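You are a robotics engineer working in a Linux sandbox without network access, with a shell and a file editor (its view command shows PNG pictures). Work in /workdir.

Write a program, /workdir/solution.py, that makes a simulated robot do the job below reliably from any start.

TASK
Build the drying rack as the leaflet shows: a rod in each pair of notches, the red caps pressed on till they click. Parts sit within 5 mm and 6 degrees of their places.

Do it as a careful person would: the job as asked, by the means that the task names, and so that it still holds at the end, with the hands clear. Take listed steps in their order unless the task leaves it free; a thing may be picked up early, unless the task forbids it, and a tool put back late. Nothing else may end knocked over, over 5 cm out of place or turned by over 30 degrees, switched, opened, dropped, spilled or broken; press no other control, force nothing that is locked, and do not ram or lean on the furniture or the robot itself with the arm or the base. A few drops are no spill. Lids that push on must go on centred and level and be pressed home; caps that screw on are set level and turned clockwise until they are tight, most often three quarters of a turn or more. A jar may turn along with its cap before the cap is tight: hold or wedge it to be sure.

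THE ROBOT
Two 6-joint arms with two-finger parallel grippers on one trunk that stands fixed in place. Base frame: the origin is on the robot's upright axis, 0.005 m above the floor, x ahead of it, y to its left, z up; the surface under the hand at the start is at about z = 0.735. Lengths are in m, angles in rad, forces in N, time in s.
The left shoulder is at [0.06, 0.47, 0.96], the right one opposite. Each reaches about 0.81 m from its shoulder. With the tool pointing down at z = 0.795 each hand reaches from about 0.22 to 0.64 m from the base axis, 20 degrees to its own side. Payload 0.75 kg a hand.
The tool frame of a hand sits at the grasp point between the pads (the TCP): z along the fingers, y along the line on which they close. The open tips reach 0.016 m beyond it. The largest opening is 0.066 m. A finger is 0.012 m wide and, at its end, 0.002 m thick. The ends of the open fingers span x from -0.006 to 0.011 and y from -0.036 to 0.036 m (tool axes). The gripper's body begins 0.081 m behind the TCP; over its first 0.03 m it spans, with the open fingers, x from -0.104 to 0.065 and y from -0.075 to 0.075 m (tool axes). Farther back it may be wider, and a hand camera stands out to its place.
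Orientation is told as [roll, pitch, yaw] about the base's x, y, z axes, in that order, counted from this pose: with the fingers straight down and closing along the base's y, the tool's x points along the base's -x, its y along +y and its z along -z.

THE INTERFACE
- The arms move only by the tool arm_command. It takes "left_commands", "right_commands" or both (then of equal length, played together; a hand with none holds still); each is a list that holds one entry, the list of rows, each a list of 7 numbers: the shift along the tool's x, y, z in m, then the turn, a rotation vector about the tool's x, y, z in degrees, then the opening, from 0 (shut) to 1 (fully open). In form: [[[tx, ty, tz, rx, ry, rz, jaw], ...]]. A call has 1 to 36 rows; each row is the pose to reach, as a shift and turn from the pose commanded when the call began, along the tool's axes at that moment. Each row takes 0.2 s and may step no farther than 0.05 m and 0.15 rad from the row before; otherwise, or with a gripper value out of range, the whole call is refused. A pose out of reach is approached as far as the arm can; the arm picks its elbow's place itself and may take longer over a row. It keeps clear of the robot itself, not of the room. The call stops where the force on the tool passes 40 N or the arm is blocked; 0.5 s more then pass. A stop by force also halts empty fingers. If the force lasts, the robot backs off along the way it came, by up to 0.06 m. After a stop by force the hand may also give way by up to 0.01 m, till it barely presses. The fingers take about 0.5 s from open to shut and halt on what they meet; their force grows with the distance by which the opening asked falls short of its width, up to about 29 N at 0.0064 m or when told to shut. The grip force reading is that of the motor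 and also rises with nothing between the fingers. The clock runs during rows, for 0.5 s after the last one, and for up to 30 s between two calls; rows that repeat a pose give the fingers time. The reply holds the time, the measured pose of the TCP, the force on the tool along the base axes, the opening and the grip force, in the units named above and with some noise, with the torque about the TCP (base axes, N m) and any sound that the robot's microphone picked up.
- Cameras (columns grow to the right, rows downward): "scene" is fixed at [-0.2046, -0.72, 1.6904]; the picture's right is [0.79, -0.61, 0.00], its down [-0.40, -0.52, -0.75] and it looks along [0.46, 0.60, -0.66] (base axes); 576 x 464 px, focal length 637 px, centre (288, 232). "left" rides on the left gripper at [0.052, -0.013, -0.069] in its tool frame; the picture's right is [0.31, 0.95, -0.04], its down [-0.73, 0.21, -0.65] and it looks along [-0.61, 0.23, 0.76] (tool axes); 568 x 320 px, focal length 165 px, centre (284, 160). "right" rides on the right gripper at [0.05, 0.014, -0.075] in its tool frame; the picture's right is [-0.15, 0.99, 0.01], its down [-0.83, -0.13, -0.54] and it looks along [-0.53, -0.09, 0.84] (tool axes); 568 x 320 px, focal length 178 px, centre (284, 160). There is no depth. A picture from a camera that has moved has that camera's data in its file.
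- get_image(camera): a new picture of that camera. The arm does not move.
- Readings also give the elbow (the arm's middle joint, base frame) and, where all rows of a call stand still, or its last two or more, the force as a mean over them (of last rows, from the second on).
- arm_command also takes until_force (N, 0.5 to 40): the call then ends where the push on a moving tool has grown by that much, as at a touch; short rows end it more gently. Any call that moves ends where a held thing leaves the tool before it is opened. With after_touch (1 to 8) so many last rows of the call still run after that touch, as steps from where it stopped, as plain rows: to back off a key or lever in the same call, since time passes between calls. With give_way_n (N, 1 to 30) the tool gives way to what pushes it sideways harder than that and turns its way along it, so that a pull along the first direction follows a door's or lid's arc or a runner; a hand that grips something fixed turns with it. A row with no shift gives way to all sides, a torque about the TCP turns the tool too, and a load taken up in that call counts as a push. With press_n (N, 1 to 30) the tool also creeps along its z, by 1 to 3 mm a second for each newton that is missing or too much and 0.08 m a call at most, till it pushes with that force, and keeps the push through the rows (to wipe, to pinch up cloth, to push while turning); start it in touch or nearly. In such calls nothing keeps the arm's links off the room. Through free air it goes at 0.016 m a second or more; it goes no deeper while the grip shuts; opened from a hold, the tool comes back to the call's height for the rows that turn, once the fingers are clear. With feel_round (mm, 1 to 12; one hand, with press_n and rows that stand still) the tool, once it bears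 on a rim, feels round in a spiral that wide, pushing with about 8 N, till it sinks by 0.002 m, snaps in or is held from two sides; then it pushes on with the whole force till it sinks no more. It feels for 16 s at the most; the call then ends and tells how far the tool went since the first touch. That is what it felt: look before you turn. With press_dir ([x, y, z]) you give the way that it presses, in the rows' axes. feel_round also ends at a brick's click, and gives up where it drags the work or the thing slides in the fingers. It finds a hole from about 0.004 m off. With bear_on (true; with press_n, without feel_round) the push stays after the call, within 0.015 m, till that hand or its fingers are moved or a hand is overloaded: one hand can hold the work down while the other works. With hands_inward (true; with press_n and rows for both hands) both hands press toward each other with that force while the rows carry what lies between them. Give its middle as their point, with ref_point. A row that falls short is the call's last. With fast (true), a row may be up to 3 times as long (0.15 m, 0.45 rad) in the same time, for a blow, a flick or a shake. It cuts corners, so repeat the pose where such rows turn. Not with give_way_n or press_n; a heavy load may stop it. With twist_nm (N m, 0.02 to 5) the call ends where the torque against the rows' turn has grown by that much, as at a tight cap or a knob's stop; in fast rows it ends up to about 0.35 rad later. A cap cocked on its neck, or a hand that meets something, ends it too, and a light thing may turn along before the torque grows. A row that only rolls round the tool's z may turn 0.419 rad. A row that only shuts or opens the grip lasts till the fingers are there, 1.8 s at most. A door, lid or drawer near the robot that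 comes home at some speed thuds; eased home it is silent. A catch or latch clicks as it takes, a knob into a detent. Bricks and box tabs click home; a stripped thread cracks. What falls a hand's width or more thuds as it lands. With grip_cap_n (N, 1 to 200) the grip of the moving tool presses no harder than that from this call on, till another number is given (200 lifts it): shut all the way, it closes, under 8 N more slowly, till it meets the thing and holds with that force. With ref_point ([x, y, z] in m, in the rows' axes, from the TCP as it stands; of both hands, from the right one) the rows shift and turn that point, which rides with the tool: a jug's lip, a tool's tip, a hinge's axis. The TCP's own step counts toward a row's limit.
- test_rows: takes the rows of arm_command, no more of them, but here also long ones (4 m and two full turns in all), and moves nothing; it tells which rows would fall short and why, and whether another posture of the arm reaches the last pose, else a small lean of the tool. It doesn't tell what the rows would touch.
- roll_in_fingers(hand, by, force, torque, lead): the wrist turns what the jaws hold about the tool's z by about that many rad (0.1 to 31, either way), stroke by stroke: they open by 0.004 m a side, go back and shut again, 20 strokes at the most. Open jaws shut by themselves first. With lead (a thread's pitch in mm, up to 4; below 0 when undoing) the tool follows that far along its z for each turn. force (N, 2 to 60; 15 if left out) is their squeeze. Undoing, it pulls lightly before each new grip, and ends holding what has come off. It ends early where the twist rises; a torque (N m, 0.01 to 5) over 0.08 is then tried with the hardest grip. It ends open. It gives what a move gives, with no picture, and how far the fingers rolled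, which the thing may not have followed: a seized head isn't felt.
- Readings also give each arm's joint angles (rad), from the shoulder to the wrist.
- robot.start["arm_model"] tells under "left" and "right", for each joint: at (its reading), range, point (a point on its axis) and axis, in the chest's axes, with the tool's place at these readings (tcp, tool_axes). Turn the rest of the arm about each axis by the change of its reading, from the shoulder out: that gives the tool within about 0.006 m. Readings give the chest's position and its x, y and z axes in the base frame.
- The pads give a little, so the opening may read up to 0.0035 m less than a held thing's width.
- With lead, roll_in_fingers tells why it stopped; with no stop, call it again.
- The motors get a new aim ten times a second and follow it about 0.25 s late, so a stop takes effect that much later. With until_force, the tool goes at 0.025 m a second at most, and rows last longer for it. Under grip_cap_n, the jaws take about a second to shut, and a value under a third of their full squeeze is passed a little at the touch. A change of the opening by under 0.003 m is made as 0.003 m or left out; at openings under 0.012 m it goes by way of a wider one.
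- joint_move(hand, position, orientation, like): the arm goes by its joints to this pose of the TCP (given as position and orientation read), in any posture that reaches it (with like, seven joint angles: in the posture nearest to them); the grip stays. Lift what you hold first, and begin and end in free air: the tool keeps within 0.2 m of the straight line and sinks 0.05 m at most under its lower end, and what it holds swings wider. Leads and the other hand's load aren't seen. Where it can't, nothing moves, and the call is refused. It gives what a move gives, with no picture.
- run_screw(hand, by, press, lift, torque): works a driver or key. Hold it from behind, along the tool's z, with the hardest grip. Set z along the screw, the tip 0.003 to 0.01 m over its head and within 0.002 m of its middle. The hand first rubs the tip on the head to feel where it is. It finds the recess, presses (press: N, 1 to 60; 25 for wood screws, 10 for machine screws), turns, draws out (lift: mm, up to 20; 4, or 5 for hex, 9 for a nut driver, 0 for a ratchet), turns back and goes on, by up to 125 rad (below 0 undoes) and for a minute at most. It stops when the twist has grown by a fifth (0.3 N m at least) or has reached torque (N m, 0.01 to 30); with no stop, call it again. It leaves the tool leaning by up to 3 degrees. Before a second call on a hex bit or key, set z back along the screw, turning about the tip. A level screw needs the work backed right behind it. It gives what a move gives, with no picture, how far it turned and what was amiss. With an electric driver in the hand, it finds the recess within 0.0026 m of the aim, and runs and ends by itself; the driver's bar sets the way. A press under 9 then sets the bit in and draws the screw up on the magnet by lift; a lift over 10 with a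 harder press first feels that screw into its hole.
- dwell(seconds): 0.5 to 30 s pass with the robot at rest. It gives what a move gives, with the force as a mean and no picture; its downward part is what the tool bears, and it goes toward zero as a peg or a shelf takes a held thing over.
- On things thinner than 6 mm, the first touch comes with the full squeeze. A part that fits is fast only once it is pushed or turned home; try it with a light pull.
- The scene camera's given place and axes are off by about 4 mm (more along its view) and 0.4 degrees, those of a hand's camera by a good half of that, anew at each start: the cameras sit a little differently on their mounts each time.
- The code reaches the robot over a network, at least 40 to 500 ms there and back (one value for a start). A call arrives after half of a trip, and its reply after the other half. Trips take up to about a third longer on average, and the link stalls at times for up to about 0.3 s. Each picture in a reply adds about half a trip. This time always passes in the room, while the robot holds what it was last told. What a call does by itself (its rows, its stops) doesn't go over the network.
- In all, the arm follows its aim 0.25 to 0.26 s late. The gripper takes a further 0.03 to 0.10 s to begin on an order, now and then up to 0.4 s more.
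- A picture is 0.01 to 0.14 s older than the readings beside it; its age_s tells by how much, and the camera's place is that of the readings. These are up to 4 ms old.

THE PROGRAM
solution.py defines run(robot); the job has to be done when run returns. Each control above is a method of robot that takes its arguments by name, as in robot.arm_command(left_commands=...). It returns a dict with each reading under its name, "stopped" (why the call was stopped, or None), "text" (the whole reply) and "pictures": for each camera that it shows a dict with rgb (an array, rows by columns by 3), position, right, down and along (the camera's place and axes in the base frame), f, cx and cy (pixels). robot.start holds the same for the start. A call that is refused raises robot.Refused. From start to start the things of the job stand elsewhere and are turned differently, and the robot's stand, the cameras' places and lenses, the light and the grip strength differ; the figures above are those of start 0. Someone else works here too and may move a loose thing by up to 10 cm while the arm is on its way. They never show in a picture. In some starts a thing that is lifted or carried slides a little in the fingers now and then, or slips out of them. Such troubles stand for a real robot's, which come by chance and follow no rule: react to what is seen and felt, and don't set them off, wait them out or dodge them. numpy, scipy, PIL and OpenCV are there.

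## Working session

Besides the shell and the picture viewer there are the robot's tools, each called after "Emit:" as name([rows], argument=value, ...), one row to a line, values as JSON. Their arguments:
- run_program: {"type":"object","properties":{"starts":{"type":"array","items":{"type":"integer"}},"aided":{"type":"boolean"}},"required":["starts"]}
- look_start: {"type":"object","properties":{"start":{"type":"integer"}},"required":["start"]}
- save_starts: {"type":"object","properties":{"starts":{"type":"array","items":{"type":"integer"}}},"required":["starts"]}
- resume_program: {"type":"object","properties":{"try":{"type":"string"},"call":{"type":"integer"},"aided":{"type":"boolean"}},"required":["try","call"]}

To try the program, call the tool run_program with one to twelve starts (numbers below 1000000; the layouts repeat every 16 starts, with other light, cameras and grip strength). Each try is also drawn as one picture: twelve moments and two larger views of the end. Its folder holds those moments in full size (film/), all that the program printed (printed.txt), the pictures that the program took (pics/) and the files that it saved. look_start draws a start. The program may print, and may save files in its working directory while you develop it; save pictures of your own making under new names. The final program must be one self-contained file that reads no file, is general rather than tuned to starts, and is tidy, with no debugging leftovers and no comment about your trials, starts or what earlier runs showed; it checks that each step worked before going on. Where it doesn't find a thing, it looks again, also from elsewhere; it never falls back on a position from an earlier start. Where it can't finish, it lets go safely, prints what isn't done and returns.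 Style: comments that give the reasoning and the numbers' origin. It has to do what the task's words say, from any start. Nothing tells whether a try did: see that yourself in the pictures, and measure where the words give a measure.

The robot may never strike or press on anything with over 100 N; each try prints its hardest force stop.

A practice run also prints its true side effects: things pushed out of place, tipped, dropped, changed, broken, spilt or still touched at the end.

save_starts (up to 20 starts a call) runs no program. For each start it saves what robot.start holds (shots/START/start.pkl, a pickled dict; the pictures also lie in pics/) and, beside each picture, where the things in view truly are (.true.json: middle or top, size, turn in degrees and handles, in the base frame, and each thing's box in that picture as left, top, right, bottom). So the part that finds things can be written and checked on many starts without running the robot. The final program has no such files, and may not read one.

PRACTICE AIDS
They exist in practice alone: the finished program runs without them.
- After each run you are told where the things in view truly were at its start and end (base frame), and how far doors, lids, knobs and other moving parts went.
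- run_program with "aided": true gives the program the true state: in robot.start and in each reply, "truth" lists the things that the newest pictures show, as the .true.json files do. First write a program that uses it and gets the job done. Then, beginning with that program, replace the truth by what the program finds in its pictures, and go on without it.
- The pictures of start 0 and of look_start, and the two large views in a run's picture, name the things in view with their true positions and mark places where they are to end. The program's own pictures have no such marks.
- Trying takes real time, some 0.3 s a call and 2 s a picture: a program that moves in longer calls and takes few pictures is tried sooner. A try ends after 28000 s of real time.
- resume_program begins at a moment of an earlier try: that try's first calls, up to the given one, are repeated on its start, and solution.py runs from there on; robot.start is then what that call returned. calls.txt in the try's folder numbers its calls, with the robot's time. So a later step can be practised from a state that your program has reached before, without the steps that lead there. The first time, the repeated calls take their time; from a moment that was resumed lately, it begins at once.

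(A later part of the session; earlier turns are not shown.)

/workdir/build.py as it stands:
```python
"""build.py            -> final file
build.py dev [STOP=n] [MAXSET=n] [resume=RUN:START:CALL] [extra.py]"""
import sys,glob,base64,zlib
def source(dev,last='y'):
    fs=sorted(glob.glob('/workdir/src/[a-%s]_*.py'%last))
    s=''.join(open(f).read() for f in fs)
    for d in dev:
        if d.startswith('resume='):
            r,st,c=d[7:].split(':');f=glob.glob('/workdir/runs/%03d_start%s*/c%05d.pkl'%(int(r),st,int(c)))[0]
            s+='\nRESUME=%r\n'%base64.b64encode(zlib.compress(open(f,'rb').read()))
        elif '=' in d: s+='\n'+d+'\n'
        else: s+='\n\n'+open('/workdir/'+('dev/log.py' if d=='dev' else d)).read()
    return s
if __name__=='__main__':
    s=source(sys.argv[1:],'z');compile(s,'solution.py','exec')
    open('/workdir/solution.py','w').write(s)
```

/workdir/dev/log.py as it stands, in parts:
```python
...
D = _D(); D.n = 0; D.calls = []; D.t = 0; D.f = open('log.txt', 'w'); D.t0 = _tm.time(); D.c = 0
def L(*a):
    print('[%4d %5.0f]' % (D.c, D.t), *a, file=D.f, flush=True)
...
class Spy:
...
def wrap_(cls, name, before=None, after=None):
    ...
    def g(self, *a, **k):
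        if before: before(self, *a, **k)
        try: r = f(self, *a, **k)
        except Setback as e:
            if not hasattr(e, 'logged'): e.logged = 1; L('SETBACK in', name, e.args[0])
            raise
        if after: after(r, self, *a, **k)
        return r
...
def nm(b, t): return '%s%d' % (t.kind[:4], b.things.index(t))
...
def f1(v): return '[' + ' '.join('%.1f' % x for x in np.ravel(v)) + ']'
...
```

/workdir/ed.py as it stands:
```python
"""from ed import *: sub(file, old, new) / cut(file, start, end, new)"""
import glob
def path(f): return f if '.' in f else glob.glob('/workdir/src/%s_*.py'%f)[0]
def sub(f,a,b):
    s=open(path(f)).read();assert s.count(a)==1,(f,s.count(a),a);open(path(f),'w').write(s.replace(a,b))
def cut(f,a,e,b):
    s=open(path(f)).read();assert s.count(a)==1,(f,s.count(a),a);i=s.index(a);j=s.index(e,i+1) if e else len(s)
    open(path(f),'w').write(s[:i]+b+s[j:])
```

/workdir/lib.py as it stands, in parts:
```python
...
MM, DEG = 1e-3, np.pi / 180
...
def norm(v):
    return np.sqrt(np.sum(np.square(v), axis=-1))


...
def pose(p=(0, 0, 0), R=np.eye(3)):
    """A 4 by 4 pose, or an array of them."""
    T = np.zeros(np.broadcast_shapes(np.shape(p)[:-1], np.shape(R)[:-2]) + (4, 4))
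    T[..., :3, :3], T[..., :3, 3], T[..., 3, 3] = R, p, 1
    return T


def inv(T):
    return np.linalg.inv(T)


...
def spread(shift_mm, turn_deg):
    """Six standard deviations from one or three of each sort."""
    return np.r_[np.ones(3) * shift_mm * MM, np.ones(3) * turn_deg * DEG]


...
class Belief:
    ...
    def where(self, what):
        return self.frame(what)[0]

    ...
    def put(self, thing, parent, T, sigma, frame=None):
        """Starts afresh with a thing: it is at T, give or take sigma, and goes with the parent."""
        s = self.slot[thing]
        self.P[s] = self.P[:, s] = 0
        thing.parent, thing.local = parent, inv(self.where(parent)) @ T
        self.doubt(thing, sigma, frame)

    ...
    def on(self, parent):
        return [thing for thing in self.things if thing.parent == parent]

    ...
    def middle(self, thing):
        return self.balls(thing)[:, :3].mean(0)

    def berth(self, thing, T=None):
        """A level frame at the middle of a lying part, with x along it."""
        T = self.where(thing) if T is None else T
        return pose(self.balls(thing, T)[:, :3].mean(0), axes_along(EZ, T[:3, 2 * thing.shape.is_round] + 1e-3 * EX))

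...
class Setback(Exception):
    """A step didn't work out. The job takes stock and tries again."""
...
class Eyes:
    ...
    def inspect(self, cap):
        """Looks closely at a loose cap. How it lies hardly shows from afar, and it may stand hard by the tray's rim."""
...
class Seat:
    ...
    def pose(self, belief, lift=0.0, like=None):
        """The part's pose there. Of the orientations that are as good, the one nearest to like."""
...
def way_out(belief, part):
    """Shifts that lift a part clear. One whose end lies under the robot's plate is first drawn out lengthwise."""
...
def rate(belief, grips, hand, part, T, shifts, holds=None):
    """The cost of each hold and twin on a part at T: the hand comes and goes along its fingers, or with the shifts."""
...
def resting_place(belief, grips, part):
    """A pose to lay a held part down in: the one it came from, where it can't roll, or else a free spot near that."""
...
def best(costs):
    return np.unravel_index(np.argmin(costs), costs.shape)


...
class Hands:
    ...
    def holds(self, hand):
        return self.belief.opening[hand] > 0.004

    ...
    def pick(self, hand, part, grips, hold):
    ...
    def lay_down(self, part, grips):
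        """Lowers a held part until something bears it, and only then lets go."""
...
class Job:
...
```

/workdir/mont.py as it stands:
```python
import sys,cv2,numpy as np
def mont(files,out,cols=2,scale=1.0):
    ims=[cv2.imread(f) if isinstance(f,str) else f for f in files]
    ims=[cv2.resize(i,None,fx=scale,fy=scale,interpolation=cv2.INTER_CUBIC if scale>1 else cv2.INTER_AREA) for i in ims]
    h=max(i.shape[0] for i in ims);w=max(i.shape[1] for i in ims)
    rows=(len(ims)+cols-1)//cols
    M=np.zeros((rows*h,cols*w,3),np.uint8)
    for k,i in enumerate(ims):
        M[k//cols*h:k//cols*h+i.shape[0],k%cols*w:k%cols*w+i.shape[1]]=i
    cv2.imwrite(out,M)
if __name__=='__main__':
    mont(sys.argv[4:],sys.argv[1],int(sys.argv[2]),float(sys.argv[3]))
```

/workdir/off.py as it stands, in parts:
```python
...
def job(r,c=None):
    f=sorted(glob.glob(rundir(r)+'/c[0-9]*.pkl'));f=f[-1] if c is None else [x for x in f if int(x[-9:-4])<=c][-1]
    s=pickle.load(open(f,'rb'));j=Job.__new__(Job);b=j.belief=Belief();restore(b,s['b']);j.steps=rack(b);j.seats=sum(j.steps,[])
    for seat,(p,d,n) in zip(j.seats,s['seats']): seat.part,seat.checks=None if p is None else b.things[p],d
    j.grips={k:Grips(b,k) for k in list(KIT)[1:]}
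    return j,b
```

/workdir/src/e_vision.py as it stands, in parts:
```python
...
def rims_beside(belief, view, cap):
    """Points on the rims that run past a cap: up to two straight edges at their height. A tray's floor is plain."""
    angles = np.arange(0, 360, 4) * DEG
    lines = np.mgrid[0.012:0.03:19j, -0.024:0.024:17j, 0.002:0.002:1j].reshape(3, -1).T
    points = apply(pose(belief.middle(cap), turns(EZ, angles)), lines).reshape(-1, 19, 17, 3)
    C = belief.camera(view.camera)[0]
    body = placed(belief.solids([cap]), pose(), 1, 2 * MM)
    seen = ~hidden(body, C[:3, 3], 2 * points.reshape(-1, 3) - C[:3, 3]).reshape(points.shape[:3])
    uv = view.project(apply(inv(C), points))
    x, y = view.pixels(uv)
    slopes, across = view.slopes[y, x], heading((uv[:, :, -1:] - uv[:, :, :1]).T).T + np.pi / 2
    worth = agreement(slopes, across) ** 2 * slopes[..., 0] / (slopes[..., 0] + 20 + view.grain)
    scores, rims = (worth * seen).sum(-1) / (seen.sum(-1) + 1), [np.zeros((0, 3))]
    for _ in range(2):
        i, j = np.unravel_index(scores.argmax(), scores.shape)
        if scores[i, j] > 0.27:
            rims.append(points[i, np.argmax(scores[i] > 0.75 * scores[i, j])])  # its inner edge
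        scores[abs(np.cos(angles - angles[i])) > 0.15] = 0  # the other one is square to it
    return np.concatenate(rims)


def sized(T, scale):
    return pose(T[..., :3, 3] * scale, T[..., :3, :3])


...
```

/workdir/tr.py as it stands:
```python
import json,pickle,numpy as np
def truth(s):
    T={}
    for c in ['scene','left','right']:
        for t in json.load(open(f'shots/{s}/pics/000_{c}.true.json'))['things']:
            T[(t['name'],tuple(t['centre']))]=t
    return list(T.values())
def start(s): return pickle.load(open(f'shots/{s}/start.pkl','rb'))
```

View /workdir/tmp/a.png

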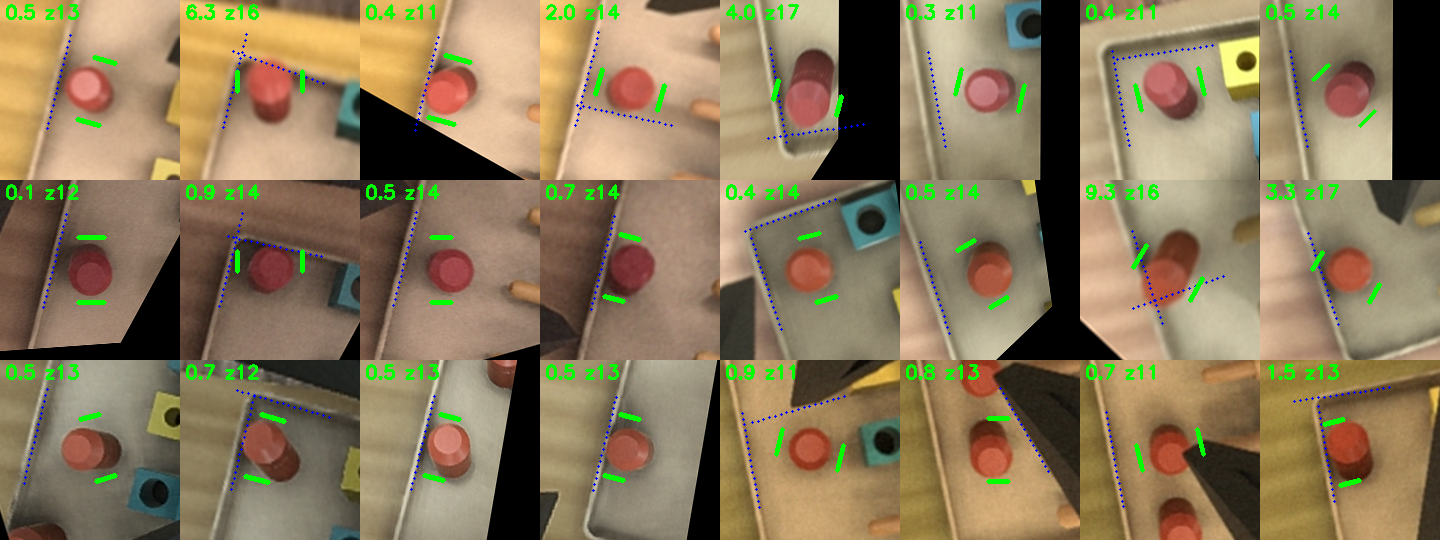

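```bash
cd /workdir && python - <<'EOF'
from ed import *
sub('e','(seen.sum(-1) + 1)','(seen.sum(-1) + 2)')
EOF
cat > dev/flip.py <<'EOF'
# test only: lays a cap on its side, then on its head, and forgets it
_bring0 = Job.bring
D.flips = 0
def _bring(self, part, seat):
    if part.kind == 'cap' and not D.flips:
        D.flips = 1; b = self.belief; g = self.grips['cap']; S = part.shape; keep = S.lying, S.tumbled
        spot = np.mean([t.origin[:2, 3] for t in b.things if 'rail' in t.kind], 0)
        part = sorted([t for t in b.on('table') if t.kind == 'cap'], key=lambda t: b.middle(t)[0])[1]
        try:
            for rests, want in ((keep[1][:-1], (g.holds[:, 2, 2] > -0.7) & (g.holds[:, 2, 2] < 0)), (keep[1][-1:], g.holds[:, 2, 2] > 0)):
                S.lying, S.tumbled = keep
                self.eyes.inspect(part)
                c = rate(b, g, 'right', part, b.where(part), way_out(b, part)) + np.where(want, g.effort, np.inf)[:, None]; i, j = best(c); L('FLIP', c[i, j])
                self.hands.pick('right', part, g, g.twins[j] @ g.holds[i])
                part.origin = pose((*spot, 0.76)); S.lying, S.tumbled = [], rests
                self.hands.lay_down(part, g)
        finally: S.lying, S.tumbled = keep
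        part.parent = None
        raise Setback('test of a tumbled cap')
    _bring0(self, part, seat)
Job.bring = _bring
EOF
cat >> dev/log.py <<'EOF'
wrap_(Eyes, 'inspect', None, lambda r, s, cap: L('  INSPECTED', nm(s.belief, cap), 'z', f1(s.belief.where(cap)[:3, 2]), 'rims', None if cap.rims is None else f1([norm((p - s.belief.middle(cap))[:, :2]).min() / MM for p in cap.rims.reshape(-1, 17, 3)])))
EOF
python build.py dev STOP=16 MAXSET=9 resume=19:104:806 dev/flip.py
```

```text
(no output)
```

Emit:
resume_program(try="019_start104", call=806)

```text
start 104: the program ran to its end; ended at 1504 s after 279 calls; force stops 0; side effects: none; picture: runs/020_start104/film.png
truly, at the start (base frame, m): drying rack base middle [0.561, -0.143, 0.764], turned -122.0 degrees; wooden rack post middle [0.591, -0.473, 0.762], turned 165.0 degrees; wooden rack post middle [0.556, -0.464, 0.762], turned 165.0 degrees; wooden rack post middle [0.521, -0.455, 0.762], turned 165.0 degrees; wooden rack post middle [0.485, -0.446, 0.762], turned 165.0 degrees; teal notched rail middle [0.323, -0.404, 0.758], turned -16.0 degrees; teal notched rail middle [0.371, -0.413, 0.758], turned 165.0 degrees; wooden drying rod middle [0.591, 0.287, 0.761], turned 82.0 degrees; wooden drying rod middle [0.587, 0.257, 0.761], turned -98.0 degrees; wooden drying rod middle [0.583, 0.226, 0.761], turned -98.0 degrees; wooden drying rod middle [0.578, 0.196, 0.761], turned -98.0 degrees; yellow notched rail middle [0.447, -0.433, 0.758], turned -15.0 degrees; yellow notched rail middle [0.409, -0.423, 0.758], turned 165.0 degrees; wooden drying rod middle [0.574, 0.165, 0.761], turned -98.0 degrees; wooden drying rod middle [0.57, 0.135, 0.761], turned -98.0 degrees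; wooden drying rod middle [0.566, 0.105, 0.761], turned -98.0 degrees
truly, at the end (base frame, m): drying rack base middle [0.561, -0.143, 0.764], turned -122.0 degrees; wooden rack post middle [0.432, -0.204, 0.853], turned -52.0 degrees; wooden rack post middle [0.557, 0.0, 0.853], turned 3.0 degrees; wooden rack post middle [0.566, -0.287, 0.853], turned -56.0 degrees; wooden rack post middle [0.691, -0.082, 0.853], turned 4.0 degrees; teal notched rail middle [0.624, -0.041, 0.856], turned -122.0 degrees; teal notched rail middle [0.499, -0.245, 0.856], turned -122.0 degrees; wooden drying rod middle [0.606, -0.17, 0.865], turned 149.0 degrees; wooden drying rod middle [0.576, -0.153, 0.865], turned -31.0 degrees; wooden drying rod middle [0.547, -0.134, 0.865], turned 149.0 degrees; wooden drying rod middle [0.518, -0.116, 0.865], turned 149.0 degrees; yellow notched rail middle [0.499, -0.245, 0.933], turned -122.0 degrees; yellow notched rail middle [0.624, -0.041, 0.933], turned -121.0 degrees; wooden drying rod middle [0.574, 0.165, 0.761], turned -98.0 degrees; wooden drying rod middle [0.57, 0.135, 0.761], turned -98.0 degrees; wooden drying rod middle [0.566, 0.105, 0.761], turned -98.0 degrees
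Setback: no place to lay the cap down
Not done: 4 of the 8 rods.
done 16
calls 1085 t 1504.3 wall 1627 cpu 68 pics 324 MB 268
```

```bash
cd /workdir; grep -E "SETBACK|SEAT|LAYDOWN|FORGET|TAKE|FIT|PRESS|snap|INSPECT|FLIP|took" runs/020_start104/log.txt | cut -c1-150
```

```text
[ 809     0] SEAT 13 cap [69.5 -8.0 93.2] base [565.2 -140.5 739.3] -121.4 scale 0.9581
[ 813  1110]   INSPECTED cap5 z [-0.0 0.0 1.0] rims [17.0]
[ 813  1110] FLIP inf
[ 813  1110]  TAKE right cap5 at[ 0  0 11] z[ 0. -0. -1.] x[1. 0. 0.] toolz [0.0 -0.0 -1.0]
[ 825  1126]   took o20.0 grip 30.4
[ 827  1129]  LAYDOWN cap5
[ 827  1129] SETBACK in lay_down no place to lay the cap down
[ 829  1140] SEAT 13 cap [69.5 -8.0 93.2] base [564.9 -140.3 739.3] -121.5 scale 0.9581
[ 829  1140]  FIT right cap5
[ 844  1162]  TAKE right cap5 at[ 0  0 14] z[ 0.4  0.8 -0.4] x[-0.2 -0.4 -0.9] toolz [0.4 0.8 -0.4]
[ 853  1174]   took o20.0 grip 30.5
[ 855  1176]  FIT right cap5
[ 880  1203]  PRESS right at[-3 -1 27] z[ 0.9  0.2 -0.4] x[0.4 0.1 0.9]
[ 894  1222] TEXT arm_command right joints allow a turn about the tool's z of: [5.236, -0.873] | heard: snap
[ 897  1226] SEAT 15 cap [57.1 -28.4 93.2] base [565.2 -140.0 739.2] -121.5 scale 0.9584
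[ 899  1237]   INSPECTED cap6 z [0.0 -0.0 1.0] rims [13.0 20.0]
[ 899  1237]  TAKE right cap6 at[ 0  0 17] z[-0.6  0.  -0.8] x[-0.8  0.   0.6] toolz [-0.6 0.0 -0.8]
[ 909  1248]   took o20.0 grip 31.3
[ 911  1250]  FIT right cap6
[ 946  1311]  PRESS right at[ 3  0 27] z[ 0.3 -0.  -1. ] x[-1.  -0.  -0.3]
[ 959  1330] TEXT arm_command right joints allow a turn about the tool's z of: [2.618, -3.316] | heard: snap
[ 962  1334] SEAT 12 cap [56.1 0.3 93.3] base [565.3 -140.3 739.2] -121.5 scale 0.9584
[ 964  1344]   INSPECTED cap7 z [0.0 0.0 1.0] rims [12.0]
[ 964  1344]  TAKE right cap7 at[ 0  0 14] z[-0.5  0.5 -0.8] x[ 0.5 -0.5 -0.6] toolz [-0.2 -0.6 -0.8]
[ 973  1355]   took o19.6 grip 30.2
[ 975  1358]  FIT right cap7
[1006  1394]  PRESS left at[ 0  0 28] z[ 0.5 -0.5 -0.8] x[-0.5  0.5 -0.6]
[1018  1412] TEXT arm_command left joints allow a turn about the tool's z of: [2.967, -3.142] | heard: snap
[1021  1416] SEAT 14 cap [43.6 -20.2 93.2] base [565.1 -140.3 739.1] -121.4 scale 0.9585
[1025  1428]   INSPECTED cap8 z [-0.0 -0.0 1.0] rims [22.0]
[1025  1428]  TAKE right cap8 at[ 0  0 14] z[-0.5  0.5 -0.8] x[ 0.5 -0.5 -0.6] toolz [-0.2 -0.6 -0.8]
[1033  1439]   took o19.6 grip 30.8
[1035  1442]  FIT right cap8
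[1067  1480]  PRESS right at[ 3  3 26] z[ 0.1  0.1 -1. ] x[-0.7 -0.7 -0.1]
[1080  1498] TEXT arm_command right joints allow a turn about the tool's z of: [3.142, -2.793] | heard: snap
```

```bash
cd /workdir && cat > t_flip.py <<'EOF'
from off import *
j,b=job('19:104',806);g=j.grips['cap'];t=b.things[5];S=t.shape
for o in b.things[6:9]: o.parent=None
lean=np.degrees(np.arccos(-g.holds[:,2,2])).round().astype(int)
for xy in((.3,-.45),(.4,-.45),(.5,-.5),(.6,-.5),(.68,-.5),(.3,-.15),(.3,.1)):
    P=pose((*xy,b.table+.02));o=''
    for name,T in(('up',S.lying[0]),('head',S.tumbled[-1])):
        b.put(t,'table',P@sized(T,b.scale),spread(.1,.1));c=rate(b,g,'right',t,b.where(t),way_out(b,t)).min(1);o+=' %s %s'%(name,sorted(set(map(int,lean[c<np.inf]))))
    t.origin=b.berth(t)
    for i in np.flatnonzero(lean>100):
        t.parent,t.local='right',inv(g.holds[i])
        try: T=resting_place(b,g,t);o+=' | %d-> %s z%s'%(lean[i],T[:3,3],T[:3,2])
        except Setback: o+=' | none'
    print(xy,o)
    o=''
    for T in S.tumbled[:-1]:
        b.put(t,'table',P@sized(T,b.scale),spread(.1,.1));c=rate(b,g,'right',t,b.where(t),way_out(b,t)).min(1);l=lean[(c<np.inf)&(lean<100)];o+=' %s-%s'%(l.min(),l.max()) if len(l) else ' -'
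    print('    side',o)
EOF
OMP_NUM_THREADS=1 python t_flip.py
```

```text
(0.3, -0.45)  up [0, 8, 16, 24, 32, 40, 48] head [134, 142] | 134-> [ 0.3  -0.46  0.76] z[0. 1. 0.] | 134-> [ 0.3  -0.46  0.76] z[0. 1. 0.] | 142-> [ 0.3  -0.45  0.77] z[-0. -0. -1.] | 142-> [ 0.3  -0.45  0.77] z[-0. -0. -1.]
    side  48-88 48-88 48-88 64-88 88-88 64-88 48-88 48-88
(0.4, -0.45)  up [0, 8, 16, 24, 32, 40, 48] head [134, 142] | 134-> [ 0.39 -0.46  0.76] z[0.71 0.71 0.  ] | 134-> [ 0.39 -0.46  0.76] z[0.71 0.71 0.  ] | 142-> [ 0.4  -0.45  0.77] z[-0. -0. -1.] | 142-> [ 0.4  -0.45  0.77] z[-0. -0. -1.]
    side  48-88 56-88 48-88 48-88 80-88 48-88 48-88 48-88
(0.5, -0.5)  up [0, 8, 16, 24, 32, 40, 48] head [134, 142] | 134-> [ 0.49 -0.5   0.76] z[ 1. -0.  0.] | 134-> [ 0.49 -0.51  0.76] z[0.71 0.71 0.  ] | 142-> [ 0.5  -0.5   0.77] z[-0. -0. -1.] | 142-> [ 0.5  -0.5   0.77] z[-0. -0. -1.]
    side  64-88 48-88 56-88 48-88 72-88 48-88 48-88 48-88
(0.6, -0.5)  up [0, 8, 16, 24, 32, 40, 48] head [134, 142] | 134-> [ 0.59 -0.51  0.76] z[0.71 0.71 0.  ] | 134-> [ 0.59 -0.51  0.76] z[0.71 0.71 0.  ] | 142-> [ 0.6  -0.5   0.77] z[-0. -0. -1.] | 142-> [ 0.6  -0.5   0.77] z[-0. -0. -1.]
    side  88-88 80-88 56-88 48-88 64-88 48-88 48-88 80-88
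(0.68, -0.5)  up [16, 24, 32, 40, 48] head [134, 142] | 134-> [ 0.67 -0.51  0.76] z[0.71 0.71 0.  ] | 134-> [ 0.67 -0.51  0.76] z[0.71 0.71 0.  ] | 142-> [ 0.68 -0.5   0.77] z[-0. -0. -1.] | 142-> [ 0.68 -0.5   0.77] z[-0. -0. -1.]
    side  - - - 48-80 56-80 48-80 - -
(0.3, -0.15)  up [0, 8, 16, 24, 32, 40, 48] head [134, 142] | 134-> [ 0.3  -0.16  0.76] z[0. 1. 0.] | 134-> [ 0.3  -0.16  0.76] z[0. 1. 0.] | 142-> [ 0.3  -0.15  0.77] z[-0. -0. -1.] | 142-> [ 0.3  -0.15  0.77] z[-0. -0. -1.]
    side  72-88 48-88 48-88 64-88 72-88 72-88 48-88 72-88
(0.3, 0.1)  up [16, 24, 32, 40, 48] head [134, 142] | 134-> [0.3  0.09 0.76] z[0. 1. 0.] | 134-> [0.3  0.09 0.76] z[0. 1. 0.] | 142-> [0.3  0.1  0.77] z[-0. -0. -1.] | 142-> [0.3  0.1  0.77] z[-0. -0. -1.]
    side  - - - - - 64-80 48-80 56-64
```

```bash
cd /workdir && grep -n "134" src/*.py && wc -l src/*.py && cat build.py && cat ed.py
```

```text
src/i_plan.py:30:            spots += [((0, 0, 5), down, (134, 142), 0)]  # for one that lies on its head
    93 src/a_math.py
   132 src/b_arm.py
   168 src/c_parts.py
   229 src/d_belief.py
   308 src/e_vision.py
   233 src/f_motion.py
   239 src/g_looking.py
    75 src/h_seats.py
   249 src/i_plan.py
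   245 src/j_hands.py
   196 src/k_job.py
  2167 total
"""build.py            -> final file
build.py dev [STOP=n] [MAXSET=n] [resume=RUN:START:CALL] [extra.py]"""
import sys,glob,base64,zlib
def source(dev,last='y'):
    fs=sorted(glob.glob('/workdir/src/[a-%s]_*.py'%last))
    s=''.join(open(f).read() for f in fs)
    for d in dev:
        if d.startswith('resume='):
            r,st,c=d[7:].split(':');f=glob.glob('/workdir/runs/%03d_start%s*/c%05d.pkl'%(int(r),st,int(c)))[0]
            s+='\nRESUME=%r\n'%base64.b64encode(zlib.compress(open(f,'rb').read()))
        elif '=' in d: s+='\n'+d+'\n'
        else: s+='\n\n'+open('/workdir/'+('dev/log.py' if d=='dev' else d)).read()
    return s
if __name__=='__main__':
    s=source(sys.argv[1:],'z');compile(s,'solution.py','exec')
    open('/workdir/solution.py','w').write(s)
"""from ed import *: sub(file, old, new) / cut(file, start, end, new)"""
import glob
def path(f): return f if '.' in f else glob.glob('/workdir/src/%s_*.py'%f)[0]
def sub(f,a,b):
    s=open(path(f)).read();assert s.count(a)==1,(f,s.count(a),a);open(path(f),'w').write(s.replace(a,b))
def cut(f,a,e,b):
    s=open(path(f)).read();assert s.count(a)==1,(f,s.count(a),a);i=s.index(a);j=s.index(e,i+1) if e else len(s)
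    open(path(f),'w').write(s[:i]+b+s[j:])
```

```bash
cd /workdir && cat src/i_plan.py
```

```text
# ---------------------------------------------------------------- choosing grips

PAD = np.array([1.5, 0, 9.5]) * MM  # where on the pads a part is held: the tips then reach 6.5 mm past its middle
STANDOFF = 0.055                    # where a hand waits and looks, back along its fingers
TIPS = np.array([(x, y, 16) for x in (-4, 7) for y in (-1000, 1000)]) * MM  # y in half openings
# The gripper as a few balls (x, y, z, radius), to tell quickly whether two of them fit on one part.
GRIPPER = np.array([(1, 0, 6, 20), (0, 0, -20, 34), (0, 0, -55, 47), (0, 50, -94, 38), (0, -50, -94, 38),
                    (0, 0, -140, 58), (0, 0, -200, 60), (-80, 0, -115, 45), (48, 0, -77, 36)]) * MM


class Grips:
    """The ways to hold one kind of part, as poses of the tool in the part's frame, and the part's symmetries."""

    def __init__(self, belief, kind):
        shape = SHAPES[kind]
        across, down = rot(-90 * DEG * EY), rot(np.pi * EX)
        self.twins = pose(R=turns(EZ, np.arange(24) * np.pi / 12 if shape.is_round else [0, np.pi]))
        leans = range(-45, 46, 15)
        # Each spot: its place, how the tool stands to it, the leans, and by how many mm the grip may be shallower,
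        # to keep the tips off the bare table or a tray's rim. Posts and rods are taken between their cradles.
        if kind == "post":
            spots = [((0, 0, s), across, range(-42, 43, 7), 3.2) for s in (61, 68, 112, 126)]
        elif kind == "rod":
            spots = [((0, 0, s), across, leans, 3.2) for s in (0, 32, 64)]
            self.twins = np.r_[self.twins, self.twins @ pose(R=down)]
        elif kind == "cap":
            spots = [((0, 0, 12 + min(lean / 14, 3)), down, [lean], 3.5 - lean / 40) for lean in range(0, 90, 8)]
            spots += [((0, 0, 5), down, (134, 142), 0)]  # for one that lies on its head
        else:  # from above, from the side and from below; the teeth are as high as the bar is wide
            spots = [((x, 0, 10.5), down, leans, 6.5 * (x < 70)) for x in (0, 36, 76)]
            spots += [((x, 0, 11), rot(90 * DEG * EX), leans, 0) for x in (-36, 0, 36)]
            spots += [((x, 0, 8), np.eye(3), (-30, 0, 30), 0) for x in (0, 76)]
        grips = []
        for spot, R, angles, shallower in spots:
            for lean, facing, rise in itertools.product(np.array(angles) * DEG, (0, np.pi), {0, shallower}):
                if not rise or kind == "cap" or abs(lean) < (1 if shape.is_round else 40) * DEG:
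                    dip = 4 * abs(np.sin(lean)) * (rise > 6)  # a leaning fingertip reaches lower with its corner
                    place = (np.array(spot) * belief.scale - (rise + dip) * R[:, 2]) * MM
                    grips.append((pose(place, R @ rot(lean * EY) @ rot(facing * EZ)) @ pose(-PAD),
                                  0.3 * np.sin(lean) ** 2 + bool(rise) * (1.5 if shape.is_round else 0.2)))
        self.width = shape.width * belief.scale
        self.opening = self.width + (0.013 if shape.paint == "wood" else 0.009)
        balls, edges = shape.balls * belief.scale, shape.edges[:, :3] * belief.scale
        grips = [grip for grip in grips if all(self.roomy(arm, grip[0], balls, edges) for arm in belief.limbs.values())]
        self.holds = np.array([H for H, _ in grips])
        lever = norm(apply(self.holds, [PAD])[:, 0] - balls[:, :3].mean(0))
        self.effort = np.array([cost for _, cost in grips]) + 5 * lever
        self.passing = np.array([self.shared(H).min(1) for H in self.holds])

    def roomy(self, arm, hold, balls, edges):
        """Whether only the pads touch a part that is held so."""
        links, edges = [hold] * 3, edges[abs(apply(inv(hold), edges)[:, 1]) > self.width / 2 + MM]
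        for limb in (limb for limb in arm if limb.link == 2):
            body = placed(limb.solid[None], limb.frame(links, self.width - 0.008))
            gaps = outside(body, edges) - 0.002 if limb.finger else outside(body, balls[:, :3]) - balls[:, 3] - 0.007
            if np.any(gaps < 0):
                return False
        return True

    def shared(self, hold):
        """The cost of taking a part over from that hold, by each hold and twin. Hands best come from opposite sides."""
        others = inv(hold) @ self.twins @ self.holds[:, None]
        balls = apply(others, GRIPPER[:, :3])
        gaps = (norm(balls[..., None, :] - GRIPPER[:, :3]) - GRIPPER[:, 3] - GRIPPER[:, 3:]).min((-1, -2))
        return np.where(gaps > 0.01, 2 + 0.4 * others[..., 2, 2] + np.exp(-gaps / 0.015), np.inf)


def way_out(belief, part):
    """Shifts that lift a part clear. One whose end lies under the robot's plate is first drawn out lengthwise."""
    balls = belief.balls(part)
    under = 0.215 - balls[:, 0].min()  # the plate reaches to 0.19 m
    along = unit((balls[balls[:, 0].argmax(), :3] - balls[balls[:, 0].argmin(), :3]) * (1, 1, 0) + 1e-4 * EX)
    if under < 0:
        return [0.025 * EZ, 0.06 * EZ]
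    out = under * (along / along[0] if along[0] > 0.6 else EX)
    return [0.017 * EZ, out + 0.017 * EZ, out + 0.06 * EZ]


def jaw_gap(tools, opening, points):
    """How far some points are from the fingers' ends and from the space between them."""
    jaws = solid([(x * MM, side * (opening / 2 + y * MM), z * MM)
                  for z, *xs, _, y in FINGER[:3] for x in xs for side in (-1, 1)])
    nearest = points[np.argsort(norm(points - tools[:, :3, 3].mean(0)))[:150]]
    return np.array([outside(jaws[None], local).min(initial=Room.FAR) for local in apply(inv(tools), nearest)])


def pinch_gap(belief, grips, part, tools):
    """How far the upper rails are from fingers that hold a cap. It is no wider than they are."""
    rails = [rail for rail in belief.on(belief.base) if rail.kind == "yellow rail" and part.kind == "cap"]
    edges = [apply(belief.where(rail), rail.shape.edges[:, :3] * belief.scale) for rail in rails]
    return jaw_gap(tools, grips.width - 3 * MM, np.concatenate(edges)) if rails else np.full(len(tools), Room.FAR)


def rate(belief, grips, hand, part, T, shifts, holds=None):
    """The cost of each hold and twin on a part at T: the hand comes and goes along its fingers, or with the shifts."""
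    spare = 1.0 if holds is None else 0.5  # a hold that is already taken isn't given up for a hair's breadth
    tools = T @ grips.twins @ (grips.holds if holds is None else holds)[:, None]
    stations = [tools @ pose(-back * EZ) for back in (0, 0.02, STANDOFF)] + [shifted(tools, by) for by in shifts]
    q = inverse(hand, shifted(np.array(stations), -belief[hand, "stand"]))
    read = q - belief[hand, "zero"]
    balls = belief.balls(part, T)
    tips = apply(tools, TIPS * (1, grips.opening / 2 + 0.002, 1))[..., 2].min(-1)
    floor = min((balls[:, 2] - balls[:, 3]).min(), belief.table + TRAY_FLOOR)
    ok = in_range(read, spare).all(0) & (abs(q - q[0]).max((0, -1)) < 0.9) & (tips > floor + 1.5 * MM * spare)
    gaps, room = np.full(ok.shape, Room.FAR), Room(belief, hand, [part], other_arm=False)
    least = (3 * spare - 2.5) * MM
    for postures in q:
        if ok.any():
            gaps[ok] = np.minimum(gaps[ok], room.gaps(postures[ok], grips.opening))
            ok &= gaps > least
    if ok.any():
        gaps[ok] = np.minimum(gaps[ok], pinch_gap(belief, grips, part, tools[ok]) - 3 * MM * spare)
        ok &= gaps > least
    # Tips below the trays' rims are a risk, and all the more where a rim was seen or they have met something.
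    low = np.square((belief.table + TRAY_RIM - tips) / 0.005).clip(0, 1) * (tips < belief.table + TRAY_RIM)
    costs = 0.4 * strain(read).max(0) + 1.5 * np.exp(-gaps.clip(0) / 0.004) + (0.7 + 3 * len(part.snags)) * low
    if ok.any() and part.rims is not None:
        costs[ok] += (3 - jaw_gap(tools[ok], grips.opening, part.rims) / MM).clip(0) * (0.5 + low[ok])
    for snag in part.snags:
        unlike = norm(tools[..., :3, 3] - snag[:3, 3]) + 0.02 * norm(np.cross(tools[..., :3, 1], snag[:3, 1]))
        costs += 1.5 * (unlike < 0.015)
    return np.where(ok, costs, np.inf)


def resting_place(belief, grips, part):
    """A pose to lay a held part down in: the one it came from, where it can't roll, or else a free spot near that."""
    rests = sized(np.array(part.shape.lying + part.shape.tumbled), belief.scale)
    solids = belief.solids(belief.on("table"))
    for scatter in np.linspace(0, 0.5, 200):
        x, y = (part.origin[:2, 3] + scatter * DICE.normal(size=2)).clip((0.25, -0.65), (0.72, 0.65))
        z = belief.table + 0.02 + min(scatter, 0.02)  # higher, if the part has slid and the tips stand out below it
        berth = pose((x, y, z), rot(8 * scatter * DICE.normal() * EZ) @ part.origin[:3, :3])
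        for T in berth @ rests:
            balls = belief.balls(part, T)
            if np.all(outside(solids, balls[:, :3]) > balls[:, 3] + 3 * MM):
                costs = rate(belief, grips, part.parent, part, T, [0.05 * EZ], inv(part.local)[None])[0]
                if costs.min() < 5 + 100 * scatter:
                    return T @ grips.twins[costs.argmin()]
    raise Setback("no place to lay the %s down" % part.kind)


def best(costs):
    return np.unravel_index(np.argmin(costs), costs.shape)


class Plan:
    """The cheapest way to bring a part to a seat: which hand holds it how, and where it changes hands.

    stops are places where it may be set down on the way, to be taken anew.
    """

    def __init__(self, belief, grips, part, seat, stops=()):
        self.belief, self.grips, self.part, self.seat = belief, grips, part, seat
        # After a setback chance has a say, so that the same thing isn't tried again and again.
        effort = grips.effort + min(1.5, 0.4 * seat.setbacks) * DICE.random(len(grips.holds))
        at = {place: {hand: self.placing(hand, place).min(1) for hand in HANDS} for place in (seat, *stops)}
        self.onward = {seat: 0}                                  # the cost still to come from each place
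        self.to_go = {hand: effort + np.inf for hand in HANDS}   # and from each hold
        for _ in range(4):
            self.to_go = {hand: effort + np.min([(grips.passing + self.to_go[OTHER[hand]]).min(1),
                                                 *(at[place][hand] + cost for place, cost in self.onward.items())], 0)
                          for hand in HANDS}
            for stop in stops:
                self.onward[stop] = 1 + min((at[stop][hand] + self.to_go[hand]).min() for hand in HANDS)

    def placing(self, hand, seat, holds=None):
        """A hold is the better, the nearer its camera is to where the part goes in, and if it sees that place."""
        belief = self.belief
        T = seat.pose(belief, seat.rest)
        lifts = np.linspace(0, seat.hover - seat.rest, int(seat.hover / 0.04) + 2)[1:, None] * EZ
        tools = T @ (self.grips.holds if holds is None else holds)
        rays = apply(inv(tools), seat.points(belief, -0.01)) - belief.mount[hand][:3, 3]
        # The picture is clear from its upper edge to the fingertips.
        blind = np.all((rays[..., 0] > 0.15 * rays[..., 2]) | (rays[..., 0] < -0.5 * rays[..., 2]), 1)
        sight = (0.012 * norm(rays).max(1) + 0.001 * blind * (len(seat.mates) == 1)) / seat.leeway
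        return rate(belief, self.grips, hand, self.part, T, lifts, holds) + sight[:, None]

    def picking(self):
        """Cost, hand and hold for taking the part up."""
        belief, grips, T, choices = self.belief, self.grips, self.belief.where(self.part), []
        for hand in HANDS:
            costs = rate(belief, grips, hand, self.part, T, way_out(belief, self.part))
            # No hold takes a cap from its head to its post. It is laid on its side first.
            to_go = grips.effort if self.part.kind == "cap" and T[2, 2] < -0.7 else self.to_go[hand]
            costs += to_go[:, None] + min(0.6, 0.2 * self.seat.setbacks) * DICE.random(costs.shape)
            i, j = best(costs)
            choices.append((costs[i, j], hand, grips.twins[j] @ grips.holds[i]))
        return min(choices, key=lambda choice: choice[0])

    def setting(self):
        """Cost, place and the part's orientation for setting it down with the hold that it is in."""
        places = list(self.onward)
        costs = np.array([self.placing(self.part.parent, place, inv(self.part.local)[None])[0] + self.onward[place]
                          for place in places])
        i, j = best(costs)
        return costs[i, j], places[i], (places[i].pose(self.belief) @ self.grips.twins[j])[:3, :3]

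    def pressing(self):
        """The hand, and its pose that sets the lowest edge of the fingertips on a cap, as steeply as can be."""
        belief, grips, choices = self.belief, self.grips, []
        R = grips.holds[grips.holds[:, 2, 2] < 0, :3, :3]
        edge = TIPS.mean(0) - 5.5 * MM * (6 * R[:, 2, :1]).clip(-1, 1) * EX
        touches = pose(CAP_HEIGHT * MM * belief.scale * EZ, R) @ pose(-edge)
        for hand in HANDS:
            costs = rate(belief, grips, hand, self.part, self.seat.pose(belief), [self.seat.hover * EZ], touches)
            costs += 2 * R[:, 2, :1] ** 2 + 0.3 * self.seat.setbacks * DICE.random(costs.shape)
            i, j = best(costs)
            choices.append((costs[i, j], hand, grips.twins[j] @ touches[i]))
        cost, hand, touch = min(choices, key=lambda choice: choice[0])
        if cost == np.inf:
            raise Setback("no hand reaches the top of the cap")
        return hand, touch

    def passing(self):
        return self.grips.shared(inv(self.part.local)) + self.to_go[OTHER[self.part.parent]][:, None]

    def meeting(self):
        """Where the giving hand holds the part out, and the taking hand's hold: low, over the middle of the table."""
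        belief, part, n = self.belief, self.part, 2500
        giver, taker = part.parent, OTHER[part.parent]
        costs = self.passing()
        i, j = np.unravel_index(np.argsort(costs, None)[:80], costs.shape)
        holds = self.grips.twins[j] @ self.grips.holds[i]
        spots = DICE.uniform((0.3, -0.15, 0.08), (0.55, 0.15, 0.36), (n, 3)) + belief.table * EZ
        lean, roll = DICE.normal(size=(2, n, 3))
        R = axes_along(unit(spots - SHOULDER[giver]) - 0.3 * EZ + 0.5 * lean, roll)
        offers = pose(spots - R @ belief.balls(part, part.local)[:, :3].mean(0), R)
        q = inverse(giver, shifted(offers, -belief[giver, "stand"]))
        keep = np.flatnonzero(in_range(q - belief[giver, "zero"]))[:700]
        keep = keep[Room(belief, giver, other_arm=False).gaps(q[keep]) > 0.035]
        tools = {giver: offers[keep, None], taker: offers[keep, None] @ part.local @ holds}
        total = costs[i, j] + (2 * norm(spots[keep] - belief.middle(belief.base))
                               + 0.06 * abs(q[keep] - belief.posture(giver)).max(1))[:, None]
        for hand in HANDS:
            read = inverse(hand, np.array([tools[hand], tools[hand] @ pose(-STANDOFF * EZ)])) - belief[hand, "zero"]
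            smooth = in_range(read).all(0) & (abs(read[0] - read[1]).max(-1) < 0.6)
            total = total + np.where(smooth, 0.5 * strain(read).max(0), np.inf)
        room = Room(belief, taker, [part], other_arm=False)
        fixed = room.balls
        for a, b in zip(*np.unravel_index(np.argsort(total, None)[:300], total.shape)):
            way = inverse(taker, np.array([tools[taker][a, b] @ pose(-back * EZ) for back in (0, STANDOFF)]))
            room.balls = fixed
            if total[a, b] < np.inf and room.gaps(way, Arms.FULL_OPENING).min() > 0.03:
                room.balls = belief.arm_balls(giver, q[keep[a]])
                if room.gaps(way, self.grips.opening).min() > 0.012:
                    return offers[keep[a]], holds[b]
        raise Setback("no room to pass the %s from hand to hand" % part.kind)
```

```bash
cd /workdir && sed -i 's/(134, 142), 0)\]/[134], 0)]/' src/i_plan.py && grep -n "134" src/*.py && python build.py && awk 'length>120' solution.py | head && cat src/k_job.py
```

```text
src/i_plan.py:30:            spots += [((0, 0, 5), down, [134], 0)]  # for one that lies on its head
            # An end that is held a little high settles by itself, and far down a guide there's no way but the right one.


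# ---------------------------------------------------------------- the job

class Job:
    def __init__(self, robot):
        self.belief = Belief()
        self.arms = Arms(robot, self.belief)
        self.eyes = Eyes(robot, self.belief, self.arms)
        self.hands = Hands(self.belief, self.arms, self.eyes)
        self.steps = rack(self.belief)
        self.seats = [seat for step in self.steps for seat in step]
        self.grips = {}
        self.troubles = Setback, robot.Refused, np.linalg.LinAlgError

    def survey(self):
        belief = self.belief
        self.eyes.calibrate()
        self.eyes.seek(LOOSE, 4)
        self.grips = {kind: Grips(belief, kind) for kind in LOOSE}

    def next_seat(self):
        """Each step is gone through twice: a hand may have brushed a neighbour, and later it can't be mended."""
        for step in self.steps:
            seat = min(step, key=lambda seat: (seat.checks, seat.part is None, -seat.pose(self.belief)[0, 3]))
            if seat.checks < 2:
                return seat
        return None

    def choose(self, seat):
        """A loose part for the seat: the one in hand, else the nearest, and after setbacks the others in turn."""
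        belief = self.belief
        seated = [other.part for other in self.seats]
        loose = [part for part in belief.known() if part.kind == seat.kind and part not in seated]
        if not loose:
            self.eyes.overview()
            self.eyes.seek([seat.kind], 16)
            raise Setback("a %s had to be searched for" % seat.kind)
        loose.sort(key=lambda part: min(norm(belief.middle(part) - shoulder) for shoulder in SHOULDER.values()))
        return next((part for part in loose if part.parent != "table"), loose[seat.setbacks // 2 % len(loose)])

    def empty_hands(self, but=None):
        for hand in HANDS:
            for part in self.belief.on(hand):
                if part is not but:
                    self.hands.lay_down(part, self.grips[part.kind])

    def bring(self, part, seat):
        # A cap is too small for two hands, and lies too low to be taken from the side, as a far post asks.
        # So it may stop over on the teeth of the upper rails.
        stops = [Seat("cap", [(rail, (x, 0, TOOTH))]) for x in np.convolve(NOTCHES, (0.5, 0.5), "valid")
                 for rail in self.seats if part.kind == "cap" and rail.kind == "yellow rail"]
        grips = self.grips[part.kind]
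        plan = Plan(self.belief, grips, part, seat, stops)
        for _ in range(10):
            if part.parent == "table" and part.kind == "cap":
                self.eyes.inspect(part)
            if part.parent not in HANDS:
                cost, hand, hold = plan.picking()
                if cost == np.inf:
                    break
                self.hands.pick(hand, part, grips, hold)
            cost, place, like = plan.setting()
            if plan.passing().min() < cost:
                self.hands.pass_over(part, grips, *plan.meeting())
            elif cost < np.inf:
                self.hands.fit(part, grips, place, like)
            else:  # it has slid into a hold that leads nowhere
                self.hands.lay_down(part, grips)
            if seat.part:
                return
        raise Setback("no way to bring the %s to its place" % part.kind)

    def is_home(self, seat):
        """Whether the pictures show a part in its seat. One that seems not to be is given a second look."""
        for cameras in ((*HANDS, "scene"), ()):
            self.hands.measure(seat.part, seat, 1.2 * MM, cameras)
            if seat.holds_home(self.belief, seat.part):
                return True
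            self.belief.unsettle(seat.part, 2)
        return False

    def fill(self, seat):
        """Does what is left to do for a seat, and checks it: by sight, or for a cap by its click."""
        belief, part = self.belief, seat.part or self.choose(seat)
        self.empty_hands(but=part)
        if part.parent is belief.base and seat.holds_home(belief, part):  # later pictures may have lifted a doubt
            seat.part = part
        if not seat.part:
            seat.clicks = self.arms.clicks
            self.bring(part, seat)
        elif seat.checks:
            belief.unsettle(part, 0.7)
        if seat.kind == "cap":
            if self.arms.clicks == seat.clicks:
                self.hands.press(part, seat, *Plan(belief, self.grips["cap"], part, seat).pressing())
            if self.arms.clicks == seat.clicks:
                raise Setback("the cap didn't click", part)
        elif not self.is_home(seat):
            seat.part, seat.checks = None, 0
            raise Setback("the %s isn't home" % seat.kind, part)
        seat.checks += 1

    def forget(self, thing):
        thing.parent = None
        for seat in self.seats:
            if seat.part is thing or seat.part and None in seat.bearers:
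                seat.part, seat.checks = None, 0

    def get_clear(self, hand):
        """After a setback: gives up a part that is gone, and moves off whatever the hand is close to."""
        belief, arms = self.belief, self.arms
        belief.bound_for[hand] = []
        for part in belief.on(hand):
            if not self.hands.holds(hand):
                self.forget(part)
        if hand in arms.astray:
            arms.anchor(hand)
        if not belief.on(hand) and not arms.jaws[hand]:
            arms.grip(hand, max(0.03, belief.opening[hand] + 0.01))
        room = Room(belief, hand)
        for _ in range(7):
            T = belief.where(hand)
            ways = np.array([shifted(T, 0.02 * EZ)] + [T @ pose(-0.02 * EZ)] * (not belief.on(hand)))
            q = inverse(hand, shifted(ways, -belief[hand, "stand"]))
            if room.gaps(belief.posture(hand))[0] > 0.012 or not in_range(q, 0).any():
                break
            arms.step(hand, ways[(room.gaps(q) + in_range(q, 0)).argmax()], 0)

    def take_stock(self, suspects):
        """Checks everything in the scene camera, looks closely at what is in doubt, and searches for what is gone."""
        belief, eyes = self.belief, self.eyes
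        for hand in HANDS:
            self.get_clear(hand)
        view = eyes.overview()
        belief.unsettle(belief.base, 3)
        if any(fit.support < eyes.TRUSTED for fit in eyes.study(view, [belief.base]).values()):
            eyes.find_base()
        fits = eyes.study(eyes.last["scene"], belief.known()[1:])
        for thing in {*suspects, *(thing for thing, fit in fits.items() if fit.share > 0.5 and fit.support < 0.35)}:
            # What bears other parts is covered and shaded by them, and they show that it is there.
            bears = any(seat.part and thing in seat.bearers for seat in self.seats)
            if thing.parent in HANDS:
                belief.unsettle(thing, 3)
                if eyes.look(thing.parent, [thing]).get(thing, 0) < eyes.TRUSTED:
                    self.hands.lay_down(thing, self.grips[thing.kind])
            elif thing.is_known and not eyes.confirm(thing, 0.25 if bears else 0.48):
                self.forget(thing)
        eyes.seek(LOOSE, 3)

    def work(self):
        """Fills seat after seat, and gives up only when one of them has brought a dozen setbacks."""
        seat, suspects = self.seats[0], None
        while seat.setbacks <= 12:
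            try:
                if not self.grips:
                    self.survey()
                elif suspects is not None:
                    self.take_stock(suspects)
                    if seat.setbacks % 4 == 3:  # a fresh grip may help where trying again hasn't
                        self.empty_hands()
                while self.next_seat():
                    seat = self.next_seat()
                    self.fill(seat)
                    if not self.next_seat():
                        self.take_stock(())
                return
            except self.troubles as error:
                print("Setback:", error.args[0])
                suspects = error.args[1:] if isinstance(error, Setback) else ()
                seat.setbacks += 1

    def leave(self):
        """Leaves nothing in the hands and both arms clear of the work, and tells what isn't done."""
        for _ in range(4):
            try:
                for hand in HANDS:
                    self.get_clear(hand)
                self.empty_hands()
                self.eyes.overview()
                break
            except self.troubles as error:
                print("Setback:", error.args[0])
        undone = [seat.kind for seat in self.seats if not seat.checks]
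        for kind in dict.fromkeys(undone):
            print("Not done: %d of the %d %ss." % (undone.count(kind), KIT[kind], kind))
        if not undone:
            print("The rack is built, and all caps have clicked.")


def run(robot):
    job = Job(robot)
    try:
        job.work()
    finally:
        job.leave()
```

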